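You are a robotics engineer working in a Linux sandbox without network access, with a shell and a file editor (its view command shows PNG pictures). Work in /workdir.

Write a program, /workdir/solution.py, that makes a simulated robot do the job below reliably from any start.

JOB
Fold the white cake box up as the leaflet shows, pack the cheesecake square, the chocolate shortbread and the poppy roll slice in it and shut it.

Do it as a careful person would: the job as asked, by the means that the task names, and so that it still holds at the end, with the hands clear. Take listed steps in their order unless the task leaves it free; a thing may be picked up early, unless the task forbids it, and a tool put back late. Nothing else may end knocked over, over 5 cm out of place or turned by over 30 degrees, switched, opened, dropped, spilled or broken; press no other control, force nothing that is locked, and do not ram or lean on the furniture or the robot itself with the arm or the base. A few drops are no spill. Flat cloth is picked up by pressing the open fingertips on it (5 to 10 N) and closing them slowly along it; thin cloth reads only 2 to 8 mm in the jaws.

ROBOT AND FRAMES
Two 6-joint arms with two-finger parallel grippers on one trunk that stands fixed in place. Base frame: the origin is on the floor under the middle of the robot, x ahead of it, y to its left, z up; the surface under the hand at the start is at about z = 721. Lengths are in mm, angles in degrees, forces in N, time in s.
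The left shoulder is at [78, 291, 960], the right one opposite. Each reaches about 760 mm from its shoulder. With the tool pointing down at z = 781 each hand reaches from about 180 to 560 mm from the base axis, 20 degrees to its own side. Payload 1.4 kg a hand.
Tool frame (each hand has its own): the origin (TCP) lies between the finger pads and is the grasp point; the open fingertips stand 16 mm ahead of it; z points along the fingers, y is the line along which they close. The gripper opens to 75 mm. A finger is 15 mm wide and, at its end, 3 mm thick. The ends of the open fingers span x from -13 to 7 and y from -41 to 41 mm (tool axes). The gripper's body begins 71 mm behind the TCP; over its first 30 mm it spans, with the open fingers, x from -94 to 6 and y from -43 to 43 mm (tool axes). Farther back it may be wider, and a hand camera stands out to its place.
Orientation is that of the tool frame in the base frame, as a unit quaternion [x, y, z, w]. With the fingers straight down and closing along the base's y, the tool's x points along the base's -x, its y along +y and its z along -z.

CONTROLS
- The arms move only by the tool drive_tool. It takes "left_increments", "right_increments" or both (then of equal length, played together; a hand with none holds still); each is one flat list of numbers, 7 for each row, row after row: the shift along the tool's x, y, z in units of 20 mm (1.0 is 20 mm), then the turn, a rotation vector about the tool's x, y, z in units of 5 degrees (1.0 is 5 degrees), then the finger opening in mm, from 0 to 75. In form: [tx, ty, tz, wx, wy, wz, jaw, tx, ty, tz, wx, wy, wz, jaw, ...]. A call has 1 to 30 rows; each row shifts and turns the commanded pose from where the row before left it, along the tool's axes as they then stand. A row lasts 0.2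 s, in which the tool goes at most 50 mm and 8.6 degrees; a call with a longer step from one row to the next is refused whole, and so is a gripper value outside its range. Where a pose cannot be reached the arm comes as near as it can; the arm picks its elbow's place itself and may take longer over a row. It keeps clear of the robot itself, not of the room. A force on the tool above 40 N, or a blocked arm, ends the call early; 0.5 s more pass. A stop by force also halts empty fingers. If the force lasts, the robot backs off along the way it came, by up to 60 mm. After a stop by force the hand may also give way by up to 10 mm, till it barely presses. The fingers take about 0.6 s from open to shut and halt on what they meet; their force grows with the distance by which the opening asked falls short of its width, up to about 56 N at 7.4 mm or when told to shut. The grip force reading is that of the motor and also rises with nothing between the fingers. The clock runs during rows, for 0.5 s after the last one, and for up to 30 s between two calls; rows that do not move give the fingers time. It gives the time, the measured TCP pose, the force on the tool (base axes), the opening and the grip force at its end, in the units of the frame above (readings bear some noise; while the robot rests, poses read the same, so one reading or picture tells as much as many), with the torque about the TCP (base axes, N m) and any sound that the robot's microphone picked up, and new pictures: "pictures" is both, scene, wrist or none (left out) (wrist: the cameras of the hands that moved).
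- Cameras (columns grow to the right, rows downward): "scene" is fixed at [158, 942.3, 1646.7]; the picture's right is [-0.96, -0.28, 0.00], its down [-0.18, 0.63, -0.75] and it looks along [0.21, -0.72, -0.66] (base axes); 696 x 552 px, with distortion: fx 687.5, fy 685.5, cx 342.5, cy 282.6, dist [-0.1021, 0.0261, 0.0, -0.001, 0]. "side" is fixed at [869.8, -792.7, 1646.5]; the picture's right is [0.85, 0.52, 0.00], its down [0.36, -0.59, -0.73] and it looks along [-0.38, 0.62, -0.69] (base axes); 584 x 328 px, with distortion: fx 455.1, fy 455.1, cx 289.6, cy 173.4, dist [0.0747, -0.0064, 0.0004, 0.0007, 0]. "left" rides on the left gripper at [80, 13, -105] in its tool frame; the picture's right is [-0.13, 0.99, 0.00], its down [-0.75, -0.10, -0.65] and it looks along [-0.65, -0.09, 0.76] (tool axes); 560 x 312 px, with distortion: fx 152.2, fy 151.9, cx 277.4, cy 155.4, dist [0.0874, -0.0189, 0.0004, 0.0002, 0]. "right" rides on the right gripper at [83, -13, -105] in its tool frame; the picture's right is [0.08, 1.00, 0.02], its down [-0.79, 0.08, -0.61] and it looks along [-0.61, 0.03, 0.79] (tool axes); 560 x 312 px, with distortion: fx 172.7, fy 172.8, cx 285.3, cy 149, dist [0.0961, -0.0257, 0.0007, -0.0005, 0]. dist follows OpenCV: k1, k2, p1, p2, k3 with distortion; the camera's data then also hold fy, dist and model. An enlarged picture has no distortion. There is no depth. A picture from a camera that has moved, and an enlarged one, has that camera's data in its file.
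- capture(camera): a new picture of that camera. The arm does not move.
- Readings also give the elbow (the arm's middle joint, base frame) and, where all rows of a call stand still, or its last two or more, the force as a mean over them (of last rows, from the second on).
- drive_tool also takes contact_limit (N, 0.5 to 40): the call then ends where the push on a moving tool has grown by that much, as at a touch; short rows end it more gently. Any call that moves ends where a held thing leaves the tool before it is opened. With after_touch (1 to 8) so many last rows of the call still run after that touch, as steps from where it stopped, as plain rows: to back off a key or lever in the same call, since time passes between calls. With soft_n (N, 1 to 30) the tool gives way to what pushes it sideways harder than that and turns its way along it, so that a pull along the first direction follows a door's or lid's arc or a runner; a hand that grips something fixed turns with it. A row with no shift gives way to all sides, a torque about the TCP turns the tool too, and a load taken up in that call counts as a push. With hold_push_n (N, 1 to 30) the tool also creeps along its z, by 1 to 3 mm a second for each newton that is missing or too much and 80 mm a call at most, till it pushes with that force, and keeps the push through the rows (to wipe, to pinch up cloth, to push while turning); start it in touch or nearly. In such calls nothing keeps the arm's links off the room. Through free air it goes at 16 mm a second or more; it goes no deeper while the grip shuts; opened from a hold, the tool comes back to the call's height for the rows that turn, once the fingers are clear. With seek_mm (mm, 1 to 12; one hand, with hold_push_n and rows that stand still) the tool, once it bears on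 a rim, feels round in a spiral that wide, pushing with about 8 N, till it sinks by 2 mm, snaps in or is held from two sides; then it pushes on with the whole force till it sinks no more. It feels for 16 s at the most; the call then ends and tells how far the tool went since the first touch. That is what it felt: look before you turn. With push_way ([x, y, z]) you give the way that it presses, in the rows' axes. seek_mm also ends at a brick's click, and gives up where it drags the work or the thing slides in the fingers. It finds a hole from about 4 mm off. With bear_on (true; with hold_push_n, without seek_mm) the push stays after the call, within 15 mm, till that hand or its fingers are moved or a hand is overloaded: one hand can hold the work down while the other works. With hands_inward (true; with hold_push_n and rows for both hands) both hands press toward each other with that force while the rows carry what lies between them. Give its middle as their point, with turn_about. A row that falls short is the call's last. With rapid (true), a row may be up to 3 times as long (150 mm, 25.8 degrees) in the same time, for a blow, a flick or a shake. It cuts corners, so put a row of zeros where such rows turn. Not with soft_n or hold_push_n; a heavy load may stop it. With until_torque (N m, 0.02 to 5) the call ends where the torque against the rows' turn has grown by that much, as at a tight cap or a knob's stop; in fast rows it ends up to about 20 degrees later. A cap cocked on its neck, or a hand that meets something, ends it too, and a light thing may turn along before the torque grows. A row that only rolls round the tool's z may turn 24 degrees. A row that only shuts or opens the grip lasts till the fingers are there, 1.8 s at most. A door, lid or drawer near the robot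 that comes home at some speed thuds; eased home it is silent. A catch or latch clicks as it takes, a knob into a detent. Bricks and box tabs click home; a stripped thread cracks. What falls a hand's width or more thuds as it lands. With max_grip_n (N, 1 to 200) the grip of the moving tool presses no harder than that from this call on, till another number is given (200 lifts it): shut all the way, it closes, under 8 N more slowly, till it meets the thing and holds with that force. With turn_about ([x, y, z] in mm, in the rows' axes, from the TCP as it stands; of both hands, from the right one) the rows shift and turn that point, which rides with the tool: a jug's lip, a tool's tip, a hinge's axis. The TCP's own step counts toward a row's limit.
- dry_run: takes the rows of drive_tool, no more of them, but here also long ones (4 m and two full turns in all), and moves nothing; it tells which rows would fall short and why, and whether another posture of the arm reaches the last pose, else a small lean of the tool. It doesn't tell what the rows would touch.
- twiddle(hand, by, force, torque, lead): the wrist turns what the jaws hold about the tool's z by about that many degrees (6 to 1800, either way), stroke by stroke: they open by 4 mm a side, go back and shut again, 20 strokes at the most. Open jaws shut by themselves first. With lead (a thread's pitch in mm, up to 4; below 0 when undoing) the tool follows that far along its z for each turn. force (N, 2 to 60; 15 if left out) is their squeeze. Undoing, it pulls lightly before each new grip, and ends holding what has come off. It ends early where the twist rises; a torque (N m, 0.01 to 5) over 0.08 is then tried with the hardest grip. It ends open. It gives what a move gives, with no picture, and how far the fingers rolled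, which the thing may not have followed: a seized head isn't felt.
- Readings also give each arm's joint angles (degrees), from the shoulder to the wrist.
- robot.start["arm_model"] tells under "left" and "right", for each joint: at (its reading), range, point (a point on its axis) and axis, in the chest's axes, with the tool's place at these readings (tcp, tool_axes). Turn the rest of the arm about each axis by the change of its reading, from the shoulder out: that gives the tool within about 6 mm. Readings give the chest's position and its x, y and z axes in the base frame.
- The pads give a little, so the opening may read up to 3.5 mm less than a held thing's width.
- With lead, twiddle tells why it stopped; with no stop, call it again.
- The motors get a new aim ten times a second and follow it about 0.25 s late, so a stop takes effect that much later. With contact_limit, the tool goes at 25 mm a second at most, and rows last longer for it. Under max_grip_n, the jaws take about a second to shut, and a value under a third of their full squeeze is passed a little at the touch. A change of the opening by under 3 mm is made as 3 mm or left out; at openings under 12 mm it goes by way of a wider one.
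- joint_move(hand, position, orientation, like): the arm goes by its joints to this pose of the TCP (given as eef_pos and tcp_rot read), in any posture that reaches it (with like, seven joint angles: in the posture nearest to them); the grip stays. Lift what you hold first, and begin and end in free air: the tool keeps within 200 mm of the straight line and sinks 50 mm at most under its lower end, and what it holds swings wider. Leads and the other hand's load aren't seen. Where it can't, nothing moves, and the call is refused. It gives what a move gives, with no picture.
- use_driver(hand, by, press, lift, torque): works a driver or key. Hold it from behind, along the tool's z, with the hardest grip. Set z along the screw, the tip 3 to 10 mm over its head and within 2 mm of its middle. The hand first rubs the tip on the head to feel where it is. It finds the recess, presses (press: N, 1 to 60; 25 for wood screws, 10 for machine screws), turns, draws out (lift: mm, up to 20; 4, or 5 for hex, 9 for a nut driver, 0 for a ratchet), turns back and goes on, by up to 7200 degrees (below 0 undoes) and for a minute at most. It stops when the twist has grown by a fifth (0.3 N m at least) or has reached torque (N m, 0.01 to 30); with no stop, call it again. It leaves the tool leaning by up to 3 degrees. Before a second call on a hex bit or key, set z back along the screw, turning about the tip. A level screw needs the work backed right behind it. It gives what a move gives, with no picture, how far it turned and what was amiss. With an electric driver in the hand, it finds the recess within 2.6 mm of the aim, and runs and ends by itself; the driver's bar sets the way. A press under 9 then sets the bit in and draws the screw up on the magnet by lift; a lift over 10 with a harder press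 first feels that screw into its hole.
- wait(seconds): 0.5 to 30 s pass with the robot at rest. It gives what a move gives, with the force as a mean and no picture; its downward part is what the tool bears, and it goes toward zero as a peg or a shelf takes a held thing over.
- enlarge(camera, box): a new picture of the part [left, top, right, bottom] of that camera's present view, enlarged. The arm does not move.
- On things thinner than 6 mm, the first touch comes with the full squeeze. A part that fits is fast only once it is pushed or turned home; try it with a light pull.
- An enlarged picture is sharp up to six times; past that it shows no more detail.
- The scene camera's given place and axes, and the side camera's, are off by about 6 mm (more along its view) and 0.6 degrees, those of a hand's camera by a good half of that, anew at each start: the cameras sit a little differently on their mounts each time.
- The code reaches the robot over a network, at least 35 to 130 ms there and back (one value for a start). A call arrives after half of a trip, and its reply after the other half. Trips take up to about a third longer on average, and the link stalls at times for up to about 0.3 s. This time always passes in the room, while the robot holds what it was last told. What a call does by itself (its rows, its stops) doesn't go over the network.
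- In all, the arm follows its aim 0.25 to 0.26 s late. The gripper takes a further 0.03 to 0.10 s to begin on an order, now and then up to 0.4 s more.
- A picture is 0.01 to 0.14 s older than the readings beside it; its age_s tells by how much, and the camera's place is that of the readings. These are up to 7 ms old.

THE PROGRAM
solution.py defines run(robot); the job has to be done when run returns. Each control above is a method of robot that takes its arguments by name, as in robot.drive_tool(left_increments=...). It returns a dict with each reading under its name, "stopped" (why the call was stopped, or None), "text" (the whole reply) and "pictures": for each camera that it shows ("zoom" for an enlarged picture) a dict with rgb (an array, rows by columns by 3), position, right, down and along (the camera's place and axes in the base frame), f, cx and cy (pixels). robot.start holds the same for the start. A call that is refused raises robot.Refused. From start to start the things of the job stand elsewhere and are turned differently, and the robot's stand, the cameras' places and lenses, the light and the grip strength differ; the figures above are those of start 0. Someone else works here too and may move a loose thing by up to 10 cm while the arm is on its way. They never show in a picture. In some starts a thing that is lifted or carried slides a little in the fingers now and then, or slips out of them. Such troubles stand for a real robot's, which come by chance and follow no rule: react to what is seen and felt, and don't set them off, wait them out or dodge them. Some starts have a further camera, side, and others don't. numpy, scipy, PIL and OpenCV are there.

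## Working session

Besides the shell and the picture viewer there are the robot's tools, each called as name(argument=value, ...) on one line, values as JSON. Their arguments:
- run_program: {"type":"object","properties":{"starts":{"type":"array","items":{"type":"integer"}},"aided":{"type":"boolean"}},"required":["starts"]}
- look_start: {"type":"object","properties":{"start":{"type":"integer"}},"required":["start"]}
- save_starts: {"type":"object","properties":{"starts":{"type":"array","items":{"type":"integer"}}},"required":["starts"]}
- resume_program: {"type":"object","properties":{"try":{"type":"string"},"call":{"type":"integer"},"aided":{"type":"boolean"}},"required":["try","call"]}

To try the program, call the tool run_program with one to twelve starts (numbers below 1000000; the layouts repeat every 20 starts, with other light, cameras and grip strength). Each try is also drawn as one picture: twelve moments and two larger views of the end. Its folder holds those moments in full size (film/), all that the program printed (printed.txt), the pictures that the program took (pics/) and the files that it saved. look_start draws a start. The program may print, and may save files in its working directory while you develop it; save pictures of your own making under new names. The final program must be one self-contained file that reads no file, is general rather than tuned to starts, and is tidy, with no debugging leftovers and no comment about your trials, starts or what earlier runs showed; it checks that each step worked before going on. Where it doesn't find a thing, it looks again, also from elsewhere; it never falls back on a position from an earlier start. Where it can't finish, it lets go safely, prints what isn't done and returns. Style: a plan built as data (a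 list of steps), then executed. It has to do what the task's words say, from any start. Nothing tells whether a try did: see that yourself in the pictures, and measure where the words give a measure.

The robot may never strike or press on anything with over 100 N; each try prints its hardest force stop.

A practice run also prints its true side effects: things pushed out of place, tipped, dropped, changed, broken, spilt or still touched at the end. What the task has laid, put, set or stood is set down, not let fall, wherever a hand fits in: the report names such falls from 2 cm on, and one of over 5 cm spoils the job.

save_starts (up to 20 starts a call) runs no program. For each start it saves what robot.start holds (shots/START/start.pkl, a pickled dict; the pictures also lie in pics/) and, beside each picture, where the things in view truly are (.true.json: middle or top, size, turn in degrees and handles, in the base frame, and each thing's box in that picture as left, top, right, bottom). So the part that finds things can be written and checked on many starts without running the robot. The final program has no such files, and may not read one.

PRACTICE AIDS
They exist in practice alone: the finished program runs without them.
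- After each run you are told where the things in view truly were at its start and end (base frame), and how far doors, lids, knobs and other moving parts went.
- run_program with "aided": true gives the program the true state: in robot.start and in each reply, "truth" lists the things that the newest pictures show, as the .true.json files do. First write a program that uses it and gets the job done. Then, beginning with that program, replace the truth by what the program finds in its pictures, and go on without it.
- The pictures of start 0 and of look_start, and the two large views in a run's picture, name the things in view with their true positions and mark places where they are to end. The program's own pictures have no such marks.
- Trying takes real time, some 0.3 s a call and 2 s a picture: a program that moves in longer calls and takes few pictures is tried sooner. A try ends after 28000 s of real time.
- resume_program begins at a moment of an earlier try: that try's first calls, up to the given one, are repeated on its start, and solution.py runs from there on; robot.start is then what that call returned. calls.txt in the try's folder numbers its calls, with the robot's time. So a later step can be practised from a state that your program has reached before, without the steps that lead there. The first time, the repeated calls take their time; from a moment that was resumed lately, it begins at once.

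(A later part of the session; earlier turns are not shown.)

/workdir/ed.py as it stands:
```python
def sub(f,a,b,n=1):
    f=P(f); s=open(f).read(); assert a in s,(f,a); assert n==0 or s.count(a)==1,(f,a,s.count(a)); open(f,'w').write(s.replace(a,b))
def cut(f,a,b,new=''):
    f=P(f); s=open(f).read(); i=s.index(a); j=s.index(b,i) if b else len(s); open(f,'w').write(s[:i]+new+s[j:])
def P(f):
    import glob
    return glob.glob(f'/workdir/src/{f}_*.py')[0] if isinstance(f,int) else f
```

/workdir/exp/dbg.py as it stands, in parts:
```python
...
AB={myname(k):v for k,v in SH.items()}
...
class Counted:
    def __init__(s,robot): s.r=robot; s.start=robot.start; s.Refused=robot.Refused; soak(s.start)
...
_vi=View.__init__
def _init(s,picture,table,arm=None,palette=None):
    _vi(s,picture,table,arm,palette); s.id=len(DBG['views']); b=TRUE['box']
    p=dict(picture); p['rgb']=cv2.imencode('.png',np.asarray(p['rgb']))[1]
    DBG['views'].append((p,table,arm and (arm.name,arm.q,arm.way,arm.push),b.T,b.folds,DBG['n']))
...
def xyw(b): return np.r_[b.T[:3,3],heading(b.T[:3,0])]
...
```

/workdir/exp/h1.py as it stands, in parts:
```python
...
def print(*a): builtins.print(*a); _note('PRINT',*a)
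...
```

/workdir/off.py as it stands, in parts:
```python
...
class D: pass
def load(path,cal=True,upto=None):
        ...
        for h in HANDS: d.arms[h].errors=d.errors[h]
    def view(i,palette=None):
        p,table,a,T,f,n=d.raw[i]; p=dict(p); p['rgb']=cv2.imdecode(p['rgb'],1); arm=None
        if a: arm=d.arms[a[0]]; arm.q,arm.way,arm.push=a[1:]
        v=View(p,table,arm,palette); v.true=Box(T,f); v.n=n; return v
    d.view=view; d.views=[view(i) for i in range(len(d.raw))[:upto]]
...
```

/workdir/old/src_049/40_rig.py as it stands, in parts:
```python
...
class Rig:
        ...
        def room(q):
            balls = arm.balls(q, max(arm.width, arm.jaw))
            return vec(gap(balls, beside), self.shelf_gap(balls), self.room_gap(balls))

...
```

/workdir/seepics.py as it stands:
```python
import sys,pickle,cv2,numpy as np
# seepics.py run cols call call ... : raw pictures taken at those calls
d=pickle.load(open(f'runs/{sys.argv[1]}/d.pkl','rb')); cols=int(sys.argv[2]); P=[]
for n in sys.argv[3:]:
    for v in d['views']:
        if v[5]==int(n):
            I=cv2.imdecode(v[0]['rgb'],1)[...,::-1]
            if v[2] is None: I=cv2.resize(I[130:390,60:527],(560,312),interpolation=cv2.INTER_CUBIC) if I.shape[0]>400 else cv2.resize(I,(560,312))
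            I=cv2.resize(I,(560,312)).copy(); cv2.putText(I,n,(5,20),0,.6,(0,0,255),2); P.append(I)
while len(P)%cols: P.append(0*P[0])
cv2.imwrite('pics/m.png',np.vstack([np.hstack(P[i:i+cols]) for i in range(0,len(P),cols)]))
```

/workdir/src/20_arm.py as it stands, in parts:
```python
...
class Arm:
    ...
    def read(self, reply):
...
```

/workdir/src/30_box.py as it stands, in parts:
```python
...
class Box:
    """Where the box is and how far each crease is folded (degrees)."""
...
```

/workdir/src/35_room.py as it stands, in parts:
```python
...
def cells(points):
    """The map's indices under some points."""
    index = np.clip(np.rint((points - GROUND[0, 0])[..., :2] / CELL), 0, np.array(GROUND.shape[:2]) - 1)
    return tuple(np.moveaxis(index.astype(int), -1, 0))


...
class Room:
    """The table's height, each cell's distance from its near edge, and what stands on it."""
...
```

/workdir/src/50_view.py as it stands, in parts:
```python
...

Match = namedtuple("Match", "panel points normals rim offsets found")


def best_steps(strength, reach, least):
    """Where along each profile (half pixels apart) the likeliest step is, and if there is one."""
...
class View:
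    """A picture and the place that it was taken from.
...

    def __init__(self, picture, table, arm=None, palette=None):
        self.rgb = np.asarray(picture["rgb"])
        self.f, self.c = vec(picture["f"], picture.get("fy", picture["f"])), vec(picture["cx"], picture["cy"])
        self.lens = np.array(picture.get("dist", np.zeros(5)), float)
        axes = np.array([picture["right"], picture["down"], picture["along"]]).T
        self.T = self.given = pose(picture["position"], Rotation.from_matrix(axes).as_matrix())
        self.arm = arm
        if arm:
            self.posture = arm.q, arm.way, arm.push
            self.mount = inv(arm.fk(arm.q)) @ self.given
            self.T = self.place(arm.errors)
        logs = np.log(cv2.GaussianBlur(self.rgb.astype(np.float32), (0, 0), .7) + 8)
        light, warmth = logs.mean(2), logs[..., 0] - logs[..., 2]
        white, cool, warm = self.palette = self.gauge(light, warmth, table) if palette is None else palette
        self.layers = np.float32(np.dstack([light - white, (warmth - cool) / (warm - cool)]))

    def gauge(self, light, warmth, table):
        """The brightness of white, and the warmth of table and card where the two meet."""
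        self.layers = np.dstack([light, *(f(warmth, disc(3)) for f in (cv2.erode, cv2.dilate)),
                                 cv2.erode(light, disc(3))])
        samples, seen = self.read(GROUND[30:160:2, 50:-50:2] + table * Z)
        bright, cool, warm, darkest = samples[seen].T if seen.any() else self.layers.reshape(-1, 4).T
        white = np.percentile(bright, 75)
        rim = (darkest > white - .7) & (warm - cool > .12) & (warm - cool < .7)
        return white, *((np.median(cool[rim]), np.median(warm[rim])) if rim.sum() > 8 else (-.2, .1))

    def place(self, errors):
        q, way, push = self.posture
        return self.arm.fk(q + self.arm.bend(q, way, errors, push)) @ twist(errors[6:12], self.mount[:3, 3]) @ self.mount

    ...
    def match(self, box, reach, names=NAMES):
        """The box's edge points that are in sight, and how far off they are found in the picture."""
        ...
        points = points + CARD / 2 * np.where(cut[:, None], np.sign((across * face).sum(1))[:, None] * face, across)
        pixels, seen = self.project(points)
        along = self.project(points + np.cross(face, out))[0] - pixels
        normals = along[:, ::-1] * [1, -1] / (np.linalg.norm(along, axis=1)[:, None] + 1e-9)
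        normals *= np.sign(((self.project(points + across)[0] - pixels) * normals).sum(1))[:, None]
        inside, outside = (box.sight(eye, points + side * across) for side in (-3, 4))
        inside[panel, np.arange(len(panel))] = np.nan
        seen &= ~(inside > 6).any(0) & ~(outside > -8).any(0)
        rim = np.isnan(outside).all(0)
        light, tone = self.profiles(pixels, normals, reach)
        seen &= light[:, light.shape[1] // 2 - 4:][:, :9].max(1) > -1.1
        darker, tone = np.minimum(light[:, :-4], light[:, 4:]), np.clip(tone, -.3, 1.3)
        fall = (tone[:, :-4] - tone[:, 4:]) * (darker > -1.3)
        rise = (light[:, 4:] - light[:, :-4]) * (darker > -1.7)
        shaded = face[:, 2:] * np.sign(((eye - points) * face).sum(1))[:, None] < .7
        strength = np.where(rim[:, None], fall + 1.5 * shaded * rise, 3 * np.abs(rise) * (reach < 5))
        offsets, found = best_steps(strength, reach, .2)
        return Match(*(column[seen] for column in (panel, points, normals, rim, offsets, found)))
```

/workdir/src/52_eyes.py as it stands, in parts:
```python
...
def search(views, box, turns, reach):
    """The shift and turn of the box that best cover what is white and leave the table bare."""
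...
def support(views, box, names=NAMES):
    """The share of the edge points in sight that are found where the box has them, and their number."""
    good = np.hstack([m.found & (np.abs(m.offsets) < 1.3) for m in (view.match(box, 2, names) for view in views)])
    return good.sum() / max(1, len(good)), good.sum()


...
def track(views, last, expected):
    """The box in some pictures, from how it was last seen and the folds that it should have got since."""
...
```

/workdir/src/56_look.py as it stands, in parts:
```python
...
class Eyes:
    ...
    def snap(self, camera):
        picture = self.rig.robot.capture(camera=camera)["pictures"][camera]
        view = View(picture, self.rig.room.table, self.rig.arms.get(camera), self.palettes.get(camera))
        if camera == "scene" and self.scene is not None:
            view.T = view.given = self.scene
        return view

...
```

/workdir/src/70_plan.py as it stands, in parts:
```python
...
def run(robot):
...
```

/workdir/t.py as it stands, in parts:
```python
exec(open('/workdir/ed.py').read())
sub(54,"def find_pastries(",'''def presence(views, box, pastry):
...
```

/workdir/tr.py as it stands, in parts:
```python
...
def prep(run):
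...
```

View /workdir/pics/m.png

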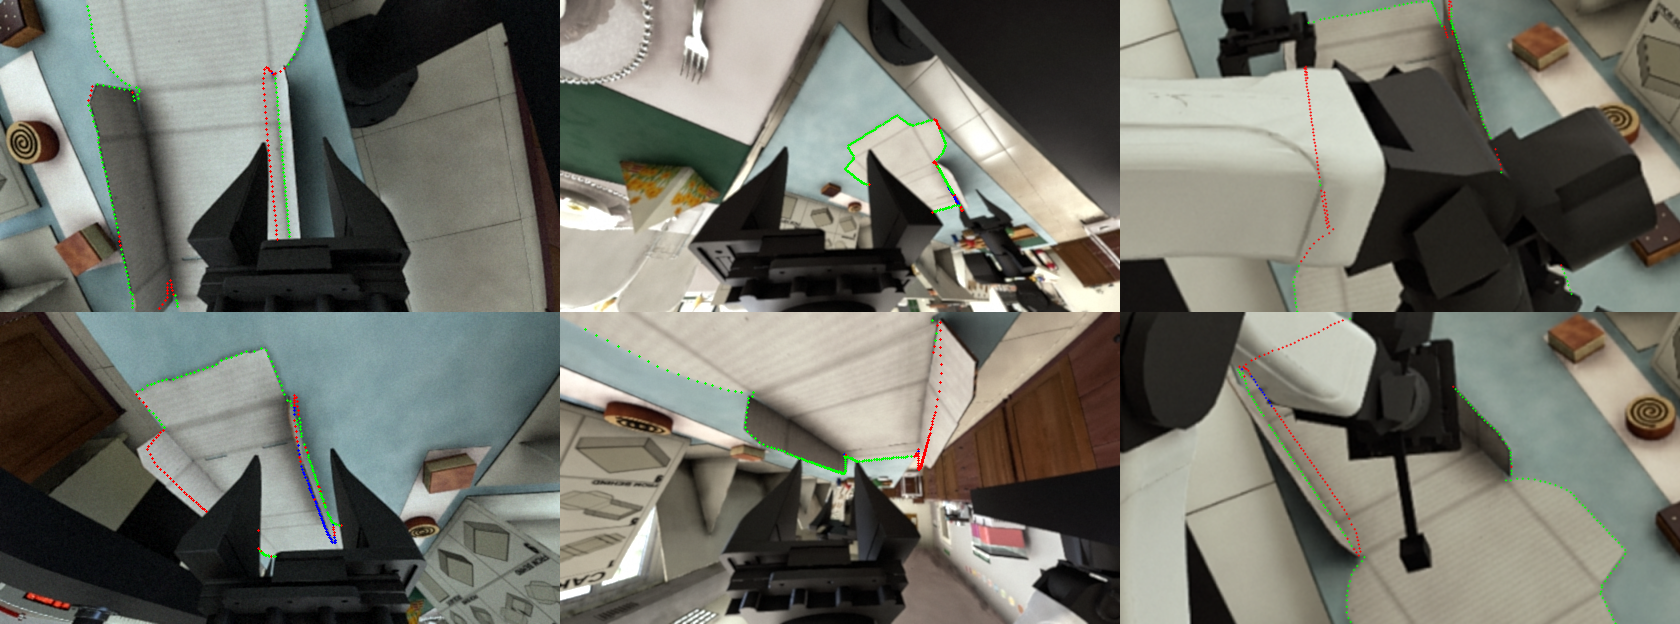

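```bash
cd /workdir; cat > st.py <<'E'
import glob,re,collections,sys
S=collections.defaultdict(list); T=collections.defaultdict(list); N=collections.Counter()
key={'far side':'sF','near side':'sN','far wing':'wF','near wing':'wN','flap':'fl'}
for p in sorted(glob.glob('runs/0[5-9]*/log.txt')):
    if p[5:8]<sys.argv[1]: continue
    txt=open(p).read(); cur=collections.defaultdict(int); cnt=collections.Counter()
    for blk in re.split(r'(?m)^#',txt)[1:]:
        m=re.match(r'\d+ (prise|stand) the (far side|near side|far wing|near wing|flap)',blk); before=dict(cur)
        for l in blk.splitlines():
            if 'look#' in l:
                for k,v in re.findall(r'(\w+)=(-?\d+)',l.split('|')[0]): cur[k]=int(v)
        if not m: continue
        k=key[m[2]]; c=re.findall(r"\('(left|right)', \(([-\d.]+), (-?1), (-?\d+)\)\)",blk)
        if not c: continue
        h,al,way,pitch=c[-1]
        if m[1]=='prise':
            cnt[k]+=1
            if before.get(k,0)<4: S[k,h[0],way,pitch].append(cur[k]>=4)
        else: T[k,h[0],way].append(cur[k])
    for k,v in cnt.items(): N[k,v]+=1
print(' '.join('%s:%d/%d'%(','.join(k),sum(v),len(v)) for k,v in sorted(S.items())))
print(' '.join('%s:%s..%d(%d)'%(','.join(k),sorted(v)[:4],max(v),len(v)) for k,v in sorted(T.items())))
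print(' '.join(f'{k}x{n}:{c}' for (k,n),c in sorted(N.items())))
E
python3 st.py 059; ./lg 071_start194 560 760 | cut -c1-300; cat grips.py | cut -c1-220; grep -n "^    #" runs/071_start194/log.txt | head -3 | cut -c1-200; sed -n 150,160p runs/071_start190/calls.txt | cut -c1-200
```

```text
fl,r,-1,15:19/21 fl,r,-1,20:35/37 sF,l,-1,15:3/5 sF,l,-1,20:15/21 sF,l,-1,27:2/2 sF,l,1,15:8/13 sF,l,1,20:17/20 sF,l,1,27:1/1 sF,r,-1,15:1/1 sF,r,1,20:7/9 sF,r,1,27:6/6 sN,l,-1,15:3/3 sN,l,-1,20:14/15 sN,l,-1,27:2/2 sN,l,1,20:27/46 sN,l,1,27:3/4 sN,r,-1,20:5/5 sN,r,-1,27:1/1 sN,r,1,15:4/4 sN,r,1,20:1/1 wF,r,-1,15:15/17 wF,r,-1,20:1/1 wF,r,1,20:32/39 wF,r,1,27:6/6 wN,l,-1,15:1/4 wN,r,-1,20:4/5 wN,r,1,15:13/13 wN,r,1,20:36/36
fl,l,-1:[67]..67(1) fl,r,-1:[66, 66, 66, 66]..68(53) sF,l,-1:[69, 69, 70, 70]..71(17) sF,l,1:[34, 68, 69, 69]..71(33) sF,r,-1:[69]..69(1) sF,r,1:[68, 70, 70, 70]..71(10) sN,l,-1:[55, 59, 60, 60]..70(12) sN,l,1:[57, 59, 64, 68]..71(47) sN,r,-1:[68, 68, 68, 69]..70(6) wF,r,-1:[70, 70, 70, 70]..72(29) wF,r,1:[31, 70, 70, 70]..71(26) wN,l,-1:[70]..70(1) wN,r,-1:[68, 68, 68, 68]..70(48) wN,r,1:[69, 70, 70, 70]..70(5)
flx2:49 flx3:4 flx4:1 sFx2:28 sFx3:31 sFx5:1 sNx2:34 sNx3:20 sNx4:3 sNx5:1 sNx6:1 sNx9:1 wFx2:44 wFx3:7 wFx4:2 wFx8:1 wNx2:50 wNx3:3 wNx4:1
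071_start194 #564 box[379,153,720]y-8t1 wN=97 |bw+4
#564 prise flap table [(R (0.75 -1 20))] #568 |[-2.1 0.6 0.8] #581 box[381,157,720]y-8t1 fl=16 |
#581 prise flap table gone [poppy roll slice] found poppy roll slice [404.1 551.6 718.4] #586 |[-3.5 -1. 0.8] move 7.5 [350. 147. -7.] #595 box[352,144,721]y-8t1 sF=90 sN=90 lid=5 |[ 1.4 -2.7 0.6]bw+4 merit 11.3 [(R (0.75 -1 15))] #600 |bw+4 #614 box[356,156,721]y-8t1 fl=26 |bw+4
#614 stand flap up [(R (0.75 -1 14))] #618 |bw+4 #628 box[349,158,720]y-8t1 beF=92 lid=4 fl=67 |
#628 pack cheesecake square merit 14.5 pack R (24 90) 24 (35 -35) 90 #635 bw=0 | inspect 95.8 [ 0.4 -1.4 0. ] -0.4 49.2 #654 box[349,158,719]y-8t0 chee[36,-36,12] |
#657 pack chocolate shortbread merit 14.8 pack R (8 180) 8 (-35 -35) 90 #664 fl=66 | inspect 100 [ 5.6 -1. 0. ] 3.2 49.5 #683 box[349,158,718]y-8t0 chee[36,-36,13] choc[-27,-38,11] |
#686 pack poppy roll slice merit 14.9 pack L (0 144) 0 (0 31) 0 #694 |[2.2 0.8 0.8] inspect 58.3 [-2.5 4.4 0. ] 0 45.9 PRINT Trouble on trying to pack poppy roll slice: poppy roll slice has moved gone [poppy roll slice] found poppy roll slice [408.9 554.4 718.4] #701 |[ 2.4 -0.2 0.8]
#701 pack poppy roll slice #704 |[ 2.7 -0.6 0.7] found poppy roll slice [409.4 553.9 718.4] merit 13.9 pack L (28 270) 24 (0 31) 0 #715 |[1. 2.3 0.7] inspect 64.6 [-6.5 2.1 0. ] -0 45.2
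#724 l[8 393 70] e[8 360 -24] w43.7 {stopped: stopped in row 5 (L hand): held thing L tool; commanded pose is now measured one stopped in PRINT Trouble on trying to pack poppy roll slice: stopped in row 5 (L hand): held thing L tool; commanded pose is now measured one #733 |[1.1 2.2 0.7]
#733 pack poppy roll slice #736 |[1. 2.5 0.7] merit 13.7 pack L (32 270) 24 (0 31) 0 #740 |[1.1 2.2 0.7] inspect 62.5 [-3.4 0.8 0. ] 0 45.7
#749 l[6 391 59] e[6 359 -35] w43.7 {stopped: stopped in row 5 (L hand): held thing L tool; commanded pose is now measured one stopped in PRINT Trouble on trying to pack poppy roll slice: stopped in row 5 (L hand): held thing L tool; commanded pose is now measured one #758 |[1. 2.5 0.7]
#758 pack poppy roll slice
import glob,re,sys
for p in sorted(glob.glob('/workdir/runs/'+sys.argv[1]+'/log.txt')):
    o=p.split('/')[3][4:]+' '; cur=None
    for l in open(p):
        if l.startswith('inspect'):
            if cur: o+=fmt(cur)
            cur=[float(l.split()[-1])]
        m=re.search(r' w([\d.]+) g(\d+) (che|cho|pop)\[(.*?)\]t(\d+)',l)
        if m and cur is not None: cur.append((m[3],float(m[1]),int(m[2]),int(m[5]),m[4].split()[2]))
        fmt=lambda c: f"{c[1][0]}{c[1][1]:.0f}-{c[1][1]-min(x[1] for x in c[1:]):.0f}g{max(x[2] for x in c[1:])}t{max(x[3] for x in c[1:])} " if len(c)>1 else '- '
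    if cur: o+=fmt(cur)
    print(o)
2:    #5 r[260 -340 911] e[0 0 0] w75.0 box[285,33,718]y-5t0  
3:    #6 l[290 70 936] e[0 -0 -0] w75.0  
4:    #8 l[260 340 911] e[-0 0 0] w75.0  
150 260.9 s drive_tool
151 261.9 s drive_tool
152 263.9 s drive_tool
153 265.0 s drive_tool
154 267.0 s drive_tool
155 269.6 s wait
156 272.6 s drive_tool
157 274.1 s drive_tool
158 274.2 s capture
159 274.3 s capture
160 274.4 s capture
```

```bash
cd /workdir && cat exp/dbg.py | cut -c1-260 | tail -32
```

```text
    for h in paths:
        a=rig.arms[h]; p=apply(Bi@a.pose,TIP)
        o+=f" {h[0]}{f(p)} e{f(p-apply(Bi@a.goal,TIP))} w{a.width:.1f}"+(f" g{a.grip:.0f}" if a.grip>1 else '')
        for n in PASTRIES:
            if r.get('truth') and n in TRUE and a.width<62 and 'G' in DBG:
                c=apply(DBG['G'],vec(*TRUE[n]['centre'])-TRUE['box'].T[2,3]*Z)-apply(a.pose,BITE)
                if np.linalg.norm(c)<30: o+=f" {n[:3]}{f(c)}t{TRUE[n].get('tilt')}"
    ex={k:v for k,v in r.items() if v is not None and not k.startswith(('left_','right_','chest','left joints','right joints')) and k not in('text','time','pictures','truth','arm_model','stops so far') and not MOCK}
    note(o,tstr(L=LAST2) if r.get('truth') else '',str(ex).replace('out of reach, approached as far as the arm can','OOR')[:130] if ex else '')
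class Counted:
    def __init__(s,robot): s.r=robot; s.start=robot.start; s.Refused=robot.Refused; soak(s.start)
    def __getattr__(s,k):
        def f(**a): DBG['n']+=1; r=getattr(s.r,k)(**a); soak(r); return r
        return f
_vi=View.__init__
def _init(s,picture,table,arm=None,palette=None):
    _vi(s,picture,table,arm,palette); s.id=len(DBG['views']); b=TRUE['box']
    p=dict(picture); p['rgb']=cv2.imencode('.png',np.asarray(p['rgb']))[1]
    DBG['views'].append((p,table,arm and (arm.name,arm.q,arm.way,arm.push),b.T,b.folds,DBG['n']))
View.__init__=_init
def xyw(b): return np.r_[b.T[:3,3],heading(b.T[:3,0])]
def dump(rig,eyes,**more):
    S={k:v for k,v in rig.robot.start.items() if k!='pictures'}
    pickle.dump(dict(start=S,views=DBG['views'],looks=DBG['looks'],errors={h:a.errors for h,a in rig.arms.items()},table=rig.room.table,
        box=eyes.box and (eyes.box.T,eyes.box.folds),true={k:v for k,v in TRUE.items() if k!='box'},**more),open('d.pkl','wb'))
MOCK=[]
_aim=Arm.aim
def aim(s,way):
    q,spare=s.ik(way.pose)
    if spare<0: note("out of reach", s.name, float(spare), np.degrees(q))
    return _aim(s,way)
Arm.aim=aim
```

```bash
cd /workdir && awk '/#686 pack/,/#758 pack/' runs/071_start194/log.txt | cut -c1-150 | grep -v "^merit\|^gone" | head -60; python3 - <<'E'
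import pickle
d=pickle.load(open('runs/071_start194/d.pkl','rb')); print(d['true']['poppy roll slice'])
E
python3 seepics.py 071_start194 3 692 693 694 716 741 733
```

```text
#686 pack the poppy roll slice cpu64
pack left (0, 144) 0 (0, 31) 0
    #690 r[-28 -511 189] e[0 2 -1] w60.2  
    #691 l[5 387 50] e[-4 -4 2] w75.0  
  look#694 |[2.2 0.8 0.8]
inspect 58.3 [-2.5  4.4  0. ] 0.0 45.9
PRINT Trouble on trying to pack the poppy roll slice: the poppy roll slice has moved
    #696 l[4 388 51] e[-3 -3 3] w75.0  
    #697 l[5 390 123] e[-2 -1 -5] w75.0  
    #698 r[-31 -510 189] e[0 2 -1] w60.2  
found poppy roll slice [408.9 554.4 718.4]
  look#701 |[ 2.4 -0.2  0.8]
#701 pack the poppy roll slice cpu67
  look#704 |[ 2.7 -0.6  0.7]
found poppy roll slice [409.4 553.9 718.4]
    #705 l[112 36 131] e[-4 2 -4] w75.0  
    #707 l[-110 163 189] e[0 -2 0] w75.0  
    #708 r[99 -189 133] e[-3 -1 -2] w75.0  
pack left (28, 270) 24 (0, 31) 0
    #711 r[-31 -511 187] e[-1 -0 -2] w75.0  
    #712 l[11 397 52] e[-1 1 1] w75.0  
  look#715 |[1.  2.3 0.7]
inspect 64.6 [-6.5  2.1  0. ] -0.0 45.2
    #717 l[10 395 36] e[-2 0 2] w75.0  
    #718 l[7 393 32] e[-4 -1 -2] w75.0  
    #719 l[10 395 33] e[-2 1 -1] w75.0  
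    #720 l[9 394 8] e[-2 -0 2] w75.0  
    #721 l[8 393 6] e[-3 -1 -0] w75.0  
    #722 l[12 397 5] e[1 2 -1] w75.0  
    #723 l[7 394 3] e[-4 -0 -3] w50.5 g24  
    #724 l[8 393 70] e[8 360 -24] w43.7  {'stopped': 'stopped in row 5 (left hand): the held thing left the tool; the commanded pose is now the measur
    #727 l[10 397 33] e[-2 3 27] w44.0  
PRINT Trouble on trying to pack the poppy roll slice: stopped in row 5 (left hand): the held thing left the tool; the commanded pose is now the measur
    #728 l[10 397 33] e[-2 3 27] w44.0 g1  
    #729 l[6 387 79] e[-5 3 -4] w43.7  
    #730 r[-29 -514 187] e[-0 0 0] w75.0  
  look#733 |[1.1 2.2 0.7]
#733 pack the poppy roll slice cpu70
  look#736 |[1.  2.5 0.7]
pack left (32, 270) 24 (0, 31) 0
    #737 l[11 396 52] e[-1 1 1] w74.8  
  look#740 |[1.1 2.2 0.7]
inspect 62.5 [-3.4  0.8  0. ] 0.0 45.7
    #742 l[8 395 35] e[-2 -0 1] w74.8  
    #743 l[7 394 31] e[-3 -1 -3] w74.8  
    #744 l[11 394 35] e[1 -1 0] w74.8  
    #745 l[9 393 7] e[-1 -2 1] w74.8  
    #746 l[8 393 5] e[-2 -2 -1] w74.8  
    #747 l[10 395 6] e[0 -0 0] w74.8  
    #748 l[8 395 6] e[-1 0 -0] w50.5 g5  
    #749 l[6 391 59] e[6 359 -35] w43.7  {'stopped': 'stopped in row 5 (left hand): the held thing left the tool; the commanded pose is now the measur
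    #752 l[9 398 33] e[-1 3 27] w44.0 g1  
PRINT Trouble on trying to pack the poppy roll slice: stopped in row 5 (left hand): the held thing left the tool; the commanded pose is now the measur
    #753 l[9 398 33] e[-1 3 27] w44.0 g1  
    #754 l[3 386 81] e[-6 2 -2] w43.7  
    #755 r[-29 -514 187] e[-0 0 0] w75.0  
  look#758 |[1.  2.5 0.7]
#758 pack the poppy roll slice cpu72
{'name': 'poppy roll slice', 'centre': [488.0, 87.0, 727.0], 'size': [57.0, 57.0, 20.0], 'yaw': -53.0, 'tilt': 0, 'foot_top_z': [717.0, 737.0]}
```

View /workdir/pics/m.png

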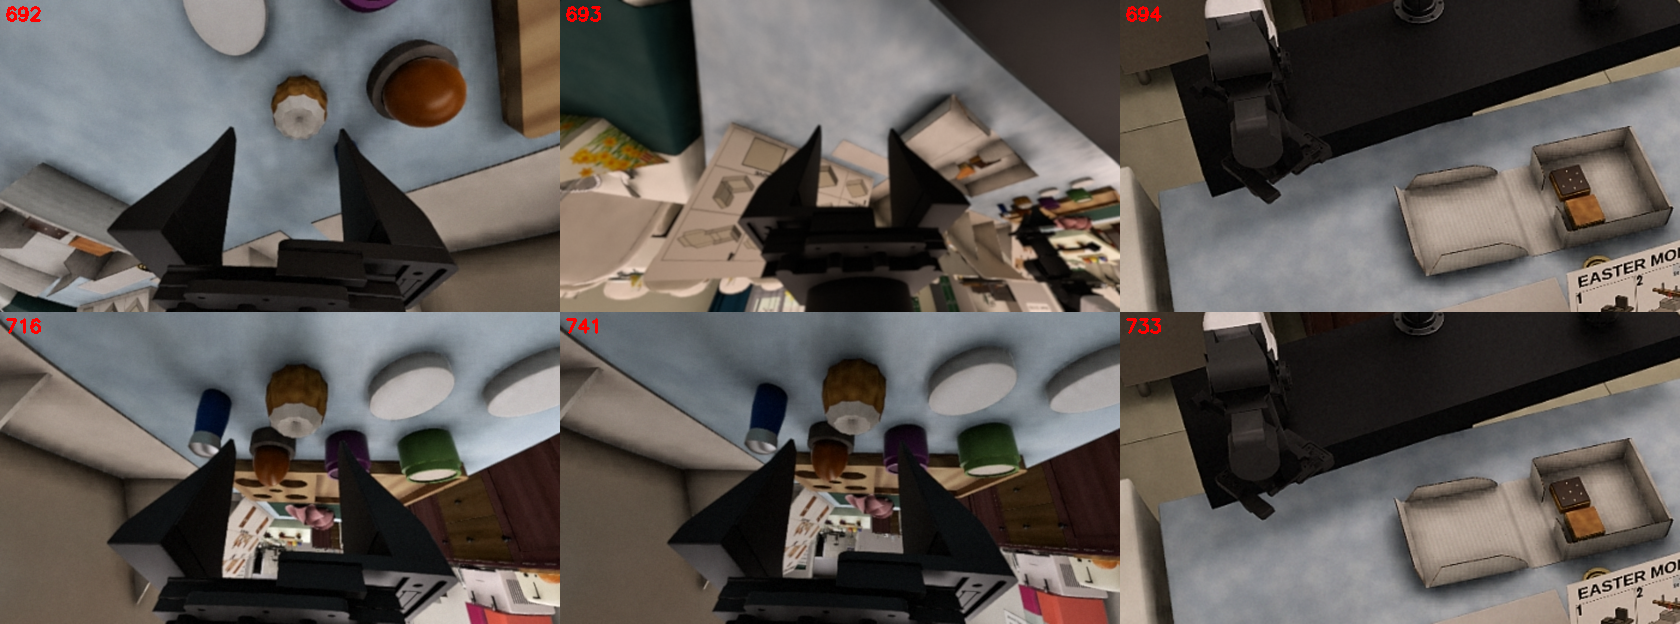

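```bash
cd /workdir; awk '/#160 prise/,/#177 prise/' runs/071_start190/log.txt | cut -c1-110; awk '/#262 prise/,/#317 stand/' runs/071_start190/log.txt | cut -c1-110; grep -h "^inspect" runs/0[67]*/log.txt | awk '{print int($2)}' | sort -n | head -40 | tr '\n' ' '; grep -c . /dev/null; for r in runs/0[67]*; do n=$(grep -c "prise the far wing" $r/log.txt); [ $n -gt 5 ] && echo $r $n; done
```

```text
#160 prise the near side off the table cpu21
merit 12.0
chosen [('left', (0, 1, 20))]
    #161 l[-111 0 69] e[-1 0 1] w74.9  
    #165 l[-108 -6 19] e[2 -1 1] w74.9  
    #166 l[-110 -7 4] e[-0 -1 1] w74.9  
    #167 l[-88 -3 6] e[10 3 3] w74.9 box[383,159,718]y-17t0  
    #168 l[-87 -1 1] e[1 2 1] w74.9  
    #169 l[-87 -1 2] e[1 2 3] w74.9  
    #170 l[-87 -1 2] e[1 2 3] w70.3 g12  
    #171 l[-85 -1 15] e[-2 -0 2] w62.6 box[384,159,718]y-17t0  
    #173 l[-93 -2 6] e[-4 -0 1] w74.4  
    #174 l[-88 -0 71] e[1 1 1] w74.4  
  look#177 box[384,159,718]y-17t0 |
#177 prise the near side off the table cpu22
#262 prise the near side off the table cpu27
merit 12.0
chosen [('left', (0, 1, 20))]
    #263 l[-109 1 67] e[1 1 -1] w74.9  
    #267 l[-108 -3 20] e[2 2 2] w74.9  
    #268 l[-109 -3 5] e[1 2 1] w74.9  
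    #269 l[-101 -4 3] e[-3 1 -0] w74.9 box[426,140,719]y-25t0  
    #270 l[-99 -5 4] e[-5 0 1] w74.9 box[426,138,719]y-25t0 sN=1  
    #271 l[-99 -6 3] e[-8 -0 -0] w74.9  
    #272 l[-99 -6 3] e[-10 -0 -1] w74.9 box[426,137,719]y-25t0  
    #273 l[-99 -4 1] e[-0 1 0] w74.9 box[426,138,719]y-26t0  
    #274 l[-99 -4 1] e[-0 2 2] w74.9  
    #275 l[-100 -4 1] e[-1 2 2] w72.5 g20  
    #276 l[-97 -4 14] e[-2 0 1] w66.0 g7 sN=32  
    #278 l[-104 -5 6] e[-3 -1 0] w74.9 sN=13  
    #279 l[-99 -3 69] e[1 1 -1] w74.9  
  look#282 box[426,138,719]y-26t0 sN=13 |
#282 prise the near side off the table cpu28
merit 8.9
chosen [('left', (-0.75, -1, 27))]
    #283 l[-137 64 51] e[-27 -1 -17] w74.9  
    #284 l[-111 68 68] e[-1 3 0] w74.9  
    #288 l[-109 71 20] e[-1 0 2] w74.9  
    #289 l[-109 71 6] e[-1 0 2] w74.9  
    #290 l[-99 71 5] e[-3 1 1] w74.9  
    #291 l[-99 72 4] e[-6 1 -0] w74.9  
    #292 l[-99 72 3] e[-9 1 -1] w74.9  
    #293 l[-99 72 3] e[-12 1 -1] w74.9  
    #294 l[-98 72 3] e[0 -0 1] w74.9 box[426,139,719]y-26t0  
    #295 l[-97 72 4] e[1 0 4] w74.9  
    #296 l[-99 72 4] e[-1 0 4] w70.1 g10  
    #297 l[-96 70 20] e[-9 -2 1] w52.8 g4 sN=61  
    #299 l[-103 74 10] e[-2 2 4] w74.9 sN=28  
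    #300 l[-100 74 71] e[2 1 -0] w74.9  
  look#303 box[426,139,719]y-26t0 sN=28 |
#303 stand the near side up cpu29
merit 11.0
chosen [('left', (-0.75, -1, 27))]
    #304 l[-112 68 76] e[1 2 -1] w74.9  
    #308 l[-110 73 7] e[3 2 1] w74.9  
    #309 l[-84 84 33] e[2 13 27] w1.2 g52 box[429,145,719]y-27t0 sN=92  
    #310 l[-60 75 27] e[6 4 1] w1.2 g52 box[435,136,724]y-23t3 sN=126 feN=-4 fw=3 wt=1 bw=-4  
    #312 l[-85 82 34] e[1 11 26] w1.2 g52 box[428,143,719]y-26t0 sN=91 feN=-1 fw=1 bw=-1  
    #313 l[-101 76 15] e[1 5 6] w44.6 sN=53 bw=0  
    #314 l[-100 75 80] e[2 4 2] w44.6 sN=55  
  look#317 box[428,143,719]y-26t0 sN=55 feN=-1 fw=1 wt=1 |[ 2.4  0.1 -0.3]sN-5
#317 stand the near side up cpu30
37 44 48 50 51 52 55 55 55 56 56 57 58 58 60 62 64 64 64 64 66 66 68 69 70 71 72 75 75 75 75 79 80 80 80 80 82 83 83 83 0
runs/069_start179 8
```

```bash
cd /workdir && cat > st2.py <<'E'
import glob,re,collections,sys,numpy as np
S=collections.defaultdict(list); T=collections.defaultdict(list)
key={'far side':'sF','near side':'sN','far wing':'wF','near wing':'wN','flap':'fl'}
for p in sorted(glob.glob('runs/0[5-9]*/log.txt')):
    if p[5:8]<sys.argv[1]: continue
    txt=open(p).read(); cur=collections.defaultdict(int)
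    for blk in re.split(r'(?m)^#',txt)[1:]:
        m=re.match(r'\d+ (prise|stand) the (far side|near side|far wing|near wing|flap)',blk); before=dict(cur)
        for l in blk.splitlines():
            if 'look#' in l:
                for k,v in re.findall(r'(\w+)=(-?\d+)',l.split('|')[0]): cur[k]=int(v)
        if not m: continue
        k=key[m[2]]; c=re.findall(r"\('(left|right)', \(([-\d.]+), (-?1), (-?\d+)\)\)",blk)
        if not c: continue
        h,al,way,pitch=c[-1]; blk=blk[blk.rfind('chosen'):]
        if m[1]=='prise' and before.get(k,0)<4:
            g=re.search(r' w(6[6-9]|7[0-3])\.\d( g(\d+))?',blk)
            if g: S[int(g[3] or 0)//3*3].append(cur[k]>=4)
        elif m[1]=='stand':
            g=re.search(r'e\[(\S+) (\S+) (\S+)\] w[0-3]\.\d g',blk)
            T[pitch].append((cur[k],int(g[3]) if g else -99,k,float(al)*int(way),p[9:-8]))
print(' '.join('g%d:%d/%d'%(k,sum(v),len(v)) for k,v in sorted(S.items())))
for k,v in sorted(T.items()): print(k,len(v),'ez',np.percentile([x[1] for x in v],[10,50,90]),sorted(v)[:7 if k=='27' else 3])
E
python3 st2.py 059; ./lg 069_start179 330 560 | grep -i "far wing" | cut -c1-200
```

```text
g0:11/14 g3:5/10 g6:23/38 g9:100/124 g12:127/135 g15:15/15 g18:1/1
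14 63 ez [ 1.   5.  14.8] [(66, 1, 'fl', -0.55, 'start90'), (66, 1, 'fl', -0.35, 'start71'), (66, 14, 'fl', -0.55, 'start167')]
20 192 ez [ 1.  8. 20.] [(31, -99, 'wF', -0.55, 'start140'), (34, -99, 'sF', 0.0, 'start88'), (62, 4, 'sN', 0.3, 'start103')]
27 27 ez [ 1.2 14.  21. ] [(55, 27, 'sN', 0.75, 'start190'), (57, 2, 'sN', 0.75, 'start184'), (59, -99, 'sN', 0.75, 'start140'), (59, 18, 'sN', 0.75, 'start190'), (60, 17, 'sN', 0.75, 'start190'), (60, 18, 'sN', 0.75, 'start190'), (64, -99, 'sN', 0.75, 'start184')]
9 7 ez [ 1.2  5.  14.8] [(70, 0, 'wN', -0.55, 'start154'), (70, 2, 'wN', 0.75, 'start134'), (70, 4, 'wN', 0.0, 'start74')]
#381 prise far wing table [(R (0 1 20))] #386 bw=-1 | #400 box[361,140,729]y0t1 bw=-3 lid=3 |
#400 prise far wing table [(R (0 1 20))] #418 box[360,140,729]y0t1 bw=-4 wF=2 |
#418 prise far wing table [(R (0 1 20))] #422 |[ 2.1 0.9 -0.2] #436 box[359,141,729]y-1t1 wF=4 |
#436 prise far wing table [(R (0 1 20))] #440 |[2.4 0.6 0.1] #454 box[359,142,730]y-2t1 wF=5 |
#454 prise far wing table [(R (-0.3 1 20))] #472 box[358,142,730]y-2t1 wF=4 |
#472 prise far wing table [(R (-0.3 1 20))] #490 box[357,143,730]y-3t1 bw=-5 lid=4 wF=6 |bw+4
#490 prise far wing table [(R (-0.3 1 20))] #494 |[2.1 0.5 0.1]bw+4 #508 box[356,144,730]y-4t1 wF=13 |bw+4
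#508 prise far wing table [(R (-0.55 1 20))] #512 |[2.3 0.1 0.4]bw+4 #526 box[355,145,730]y-5t1 wF=34 |bw+4
#526 stand far wing up [(R (-0.55 -1 20))] #541 box[352,148,730]y-5t1 wF=71 |[2.4 0.1 0.4]bw+4
#541 crease far wing square [(R (0 -1 0))] #545 |[ 2.3 -0.1 0.3]bw+4 #554 box[352,149,730]y-5t1 beN=92 wF=97 |bw+4
```

```bash
cd /workdir && cat > /tmp/e2.py <<'E'
exec(open('/workdir/ed.py').read())
sub(50,'def __init__(self, picture, table, arm=None, palette=None):','def __init__(self, picture, room, arm=None, palette=None):')
sub(50,'        self.arm = arm\n','        self.room, self.arm = room, arm\n')
sub(50,'self.gauge(light, warmth, table) if','self.gauge(light, warmth) if')
sub(50,'def gauge(self, light, warmth, table):','def gauge(self, light, warmth):')
sub(50,'50:-50:2] + table * Z)','50:-50:2] + self.room.table * Z)')
sub(56,'View(picture, self.rig.room.table,','View(picture, self.rig.room,')
sub(50,'''        rim = np.isnan(outside).all(0)
''','''        behind = eye + (points - eye) * (eye[2] - self.room.table) / np.maximum(eye[2] - points[:, 2:], 1)
        rim = np.isnan(outside).all(0) & ((self.room.depth[cells(behind)] > 0) | (VAR == 0))
''')
sub(50,'''        offsets, found = best_steps(strength, reach, .2)
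''','''        if VAR == 2: strength = np.maximum(strength, 1.5 * np.abs(rise) * (reach < 5) * (tone[:, 4:] > .55))
        offsets, found = best_steps(strength, reach, .2)
''')
sub(50,'Match = namedtuple','VAR = 1\nMatch = namedtuple')
s=open('exp/dbg.py').read()
s=s.replace("def _init(s,picture,table,arm=None,palette=None):\n    _vi(s,picture,table,arm,palette);","def _init(s,picture,room,arm=None,palette=None):\n    table=room.table; _vi(s,picture,room,arm,palette);"); open('exp/dbg.py','w').write(s)
s=open('off.py').read()
s=s.replace("v=View(p,table,arm,palette)","v=View(p,Room(table,*d.depth[:n>20]),arm,palette)").replace("    def view(i,palette=None):","    d.depth=[np.float32(pickle.loads(zlib.decompress(c))['depth']) for c in list(getattr(d,'cks',{}).values())[-1:]]\n    def view(i,palette=None):"); open('off.py','w').write(s)
E
python3 /tmp/e2.py; cat > ev.py <<'E'
from tr import *
import off
def one(run):
    d=prep(run); R=[]
    for ids,T,f,ex,n in d.looks:
        if not ex: continue
        V,t=d.get(ids); row=[]
        for var in VARS:
            off.VAR=var
            for v in V: v.T=v.place(v.arm.errors) if v.arm else v.given
            b=track(V,Box(T,f),ex); k=[k for k in ex if 'ear' not in k or len(ex)==1][0]
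            row.append((np.linalg.norm((xyw(b)-xyw(t))[:2]),b.folds[k]-t.folds[k],support(V,b)[0]))
        R.append((run[9:],n,AB[k],row))
    return R
VARS=eval(sys.argv[1])
from multiprocessing import Pool
cv2.setNumThreads(1)
R=sum(Pool(2).map(one,[p[5:] for a in sys.argv[2:] for p in sorted(glob.glob(f'runs/{a}')) if '187' not in p and '175' not in p],1),[])
for i,var in enumerate(VARS):
    A=np.array([r[3][i] for r in R if r[2] not in('bw','fw')])
    print(var,len(A),'pos',np.percentile(A[:,0],[50,90,99,100]),'fold',np.percentile(abs(A[:,1]),[50,90,99,100]),'share',np.percentile(A[:,2]*100,[0,10,50]),' '.join('%s#%d%s%+d'%(*r[:3],r[3][i][1]) for r in R if abs(r[3][i][1])>5 and r[2] not in('bw','fw')))
E
time timeout 570 python3 ev.py 0,1,2 '071*' '069_start16*' | cut -c1-700
```

```text
multiprocessing.pool.RemoteTraceback: 
"""
Traceback (most recent call last):
  File "/workdir/ev.py", line 11, in one
    b=track(V,Box(T,f),ex); k=[k for k in ex if 'ear' not in k or len(ex)==1][0]
                              ~~~~~~~~~~~~~~~~~~~~~~~~~~~~~~~~~~~~~~~~~~~~~~~^^^
IndexError: list index out of range
"""

The above exception was the direct cause of the following exception:

Traceback (most recent call last):
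  File "/workdir/ev.py", line 18, in <module>
    R=sum(Pool(2).map(one,[p[5:] for a in sys.argv[2:] for p in sorted(glob.glob(f'runs/{a}')) if '187' not in p and '175' not in p],1),[])
          ~~~~~~~~~~~^^^^^^^^^^^^^^^^^^^^^^^^^^^^^^^^^^^^^^^^^^^^^^^^^^^^^^^^^^^^^^^^^^^^^^^^^^^^^^^^^^^^^^^^^^^^^^^^^^^^^^^^^^^^^^^^^^
IndexError: list index out of range

real	2m37.277s
user	4m51.841s
sys	0m3.583s
```

```bash
cd /workdir && sed -i "s/k=\[k for k in ex if 'ear' not in k or len(ex)==1\]\[0\]/k=list(ex)[0]/" ev.py && (time python3 ev.py 0,1,2 '071*' '069_start16*' | cut -c1-700) > /tmp/ev.txt 2>&1; cat /tmp/ev.txt
```

```text
0 400 pos [1.2 2.4 3.4 4.4] fold [ 1.   2.8  4.9 24.8] share [45.6 73.9 86.4] 180#516wN-5 188#197sN+24 190#317sN-5 197#545wN-5
1 400 pos [1.2 2.4 3.4 4.4] fold [ 1.   2.8  4.9 15.3] share [69.6 80.4 88.1] 180#516wN-5 188#197sN+15 190#317sN-5 197#545wN-5
2 400 pos [1.2 2.3 3.4 4.2] fold [ 1.   2.8  5.1 24.9] share [72.2 84.1 91.3] 188#197sN+24 191#449wN+5 166#501wN+6 166#519wN+5 169#192sN+5

real	7m19.408s
user	14m2.692s
sys	0m2.560s
```

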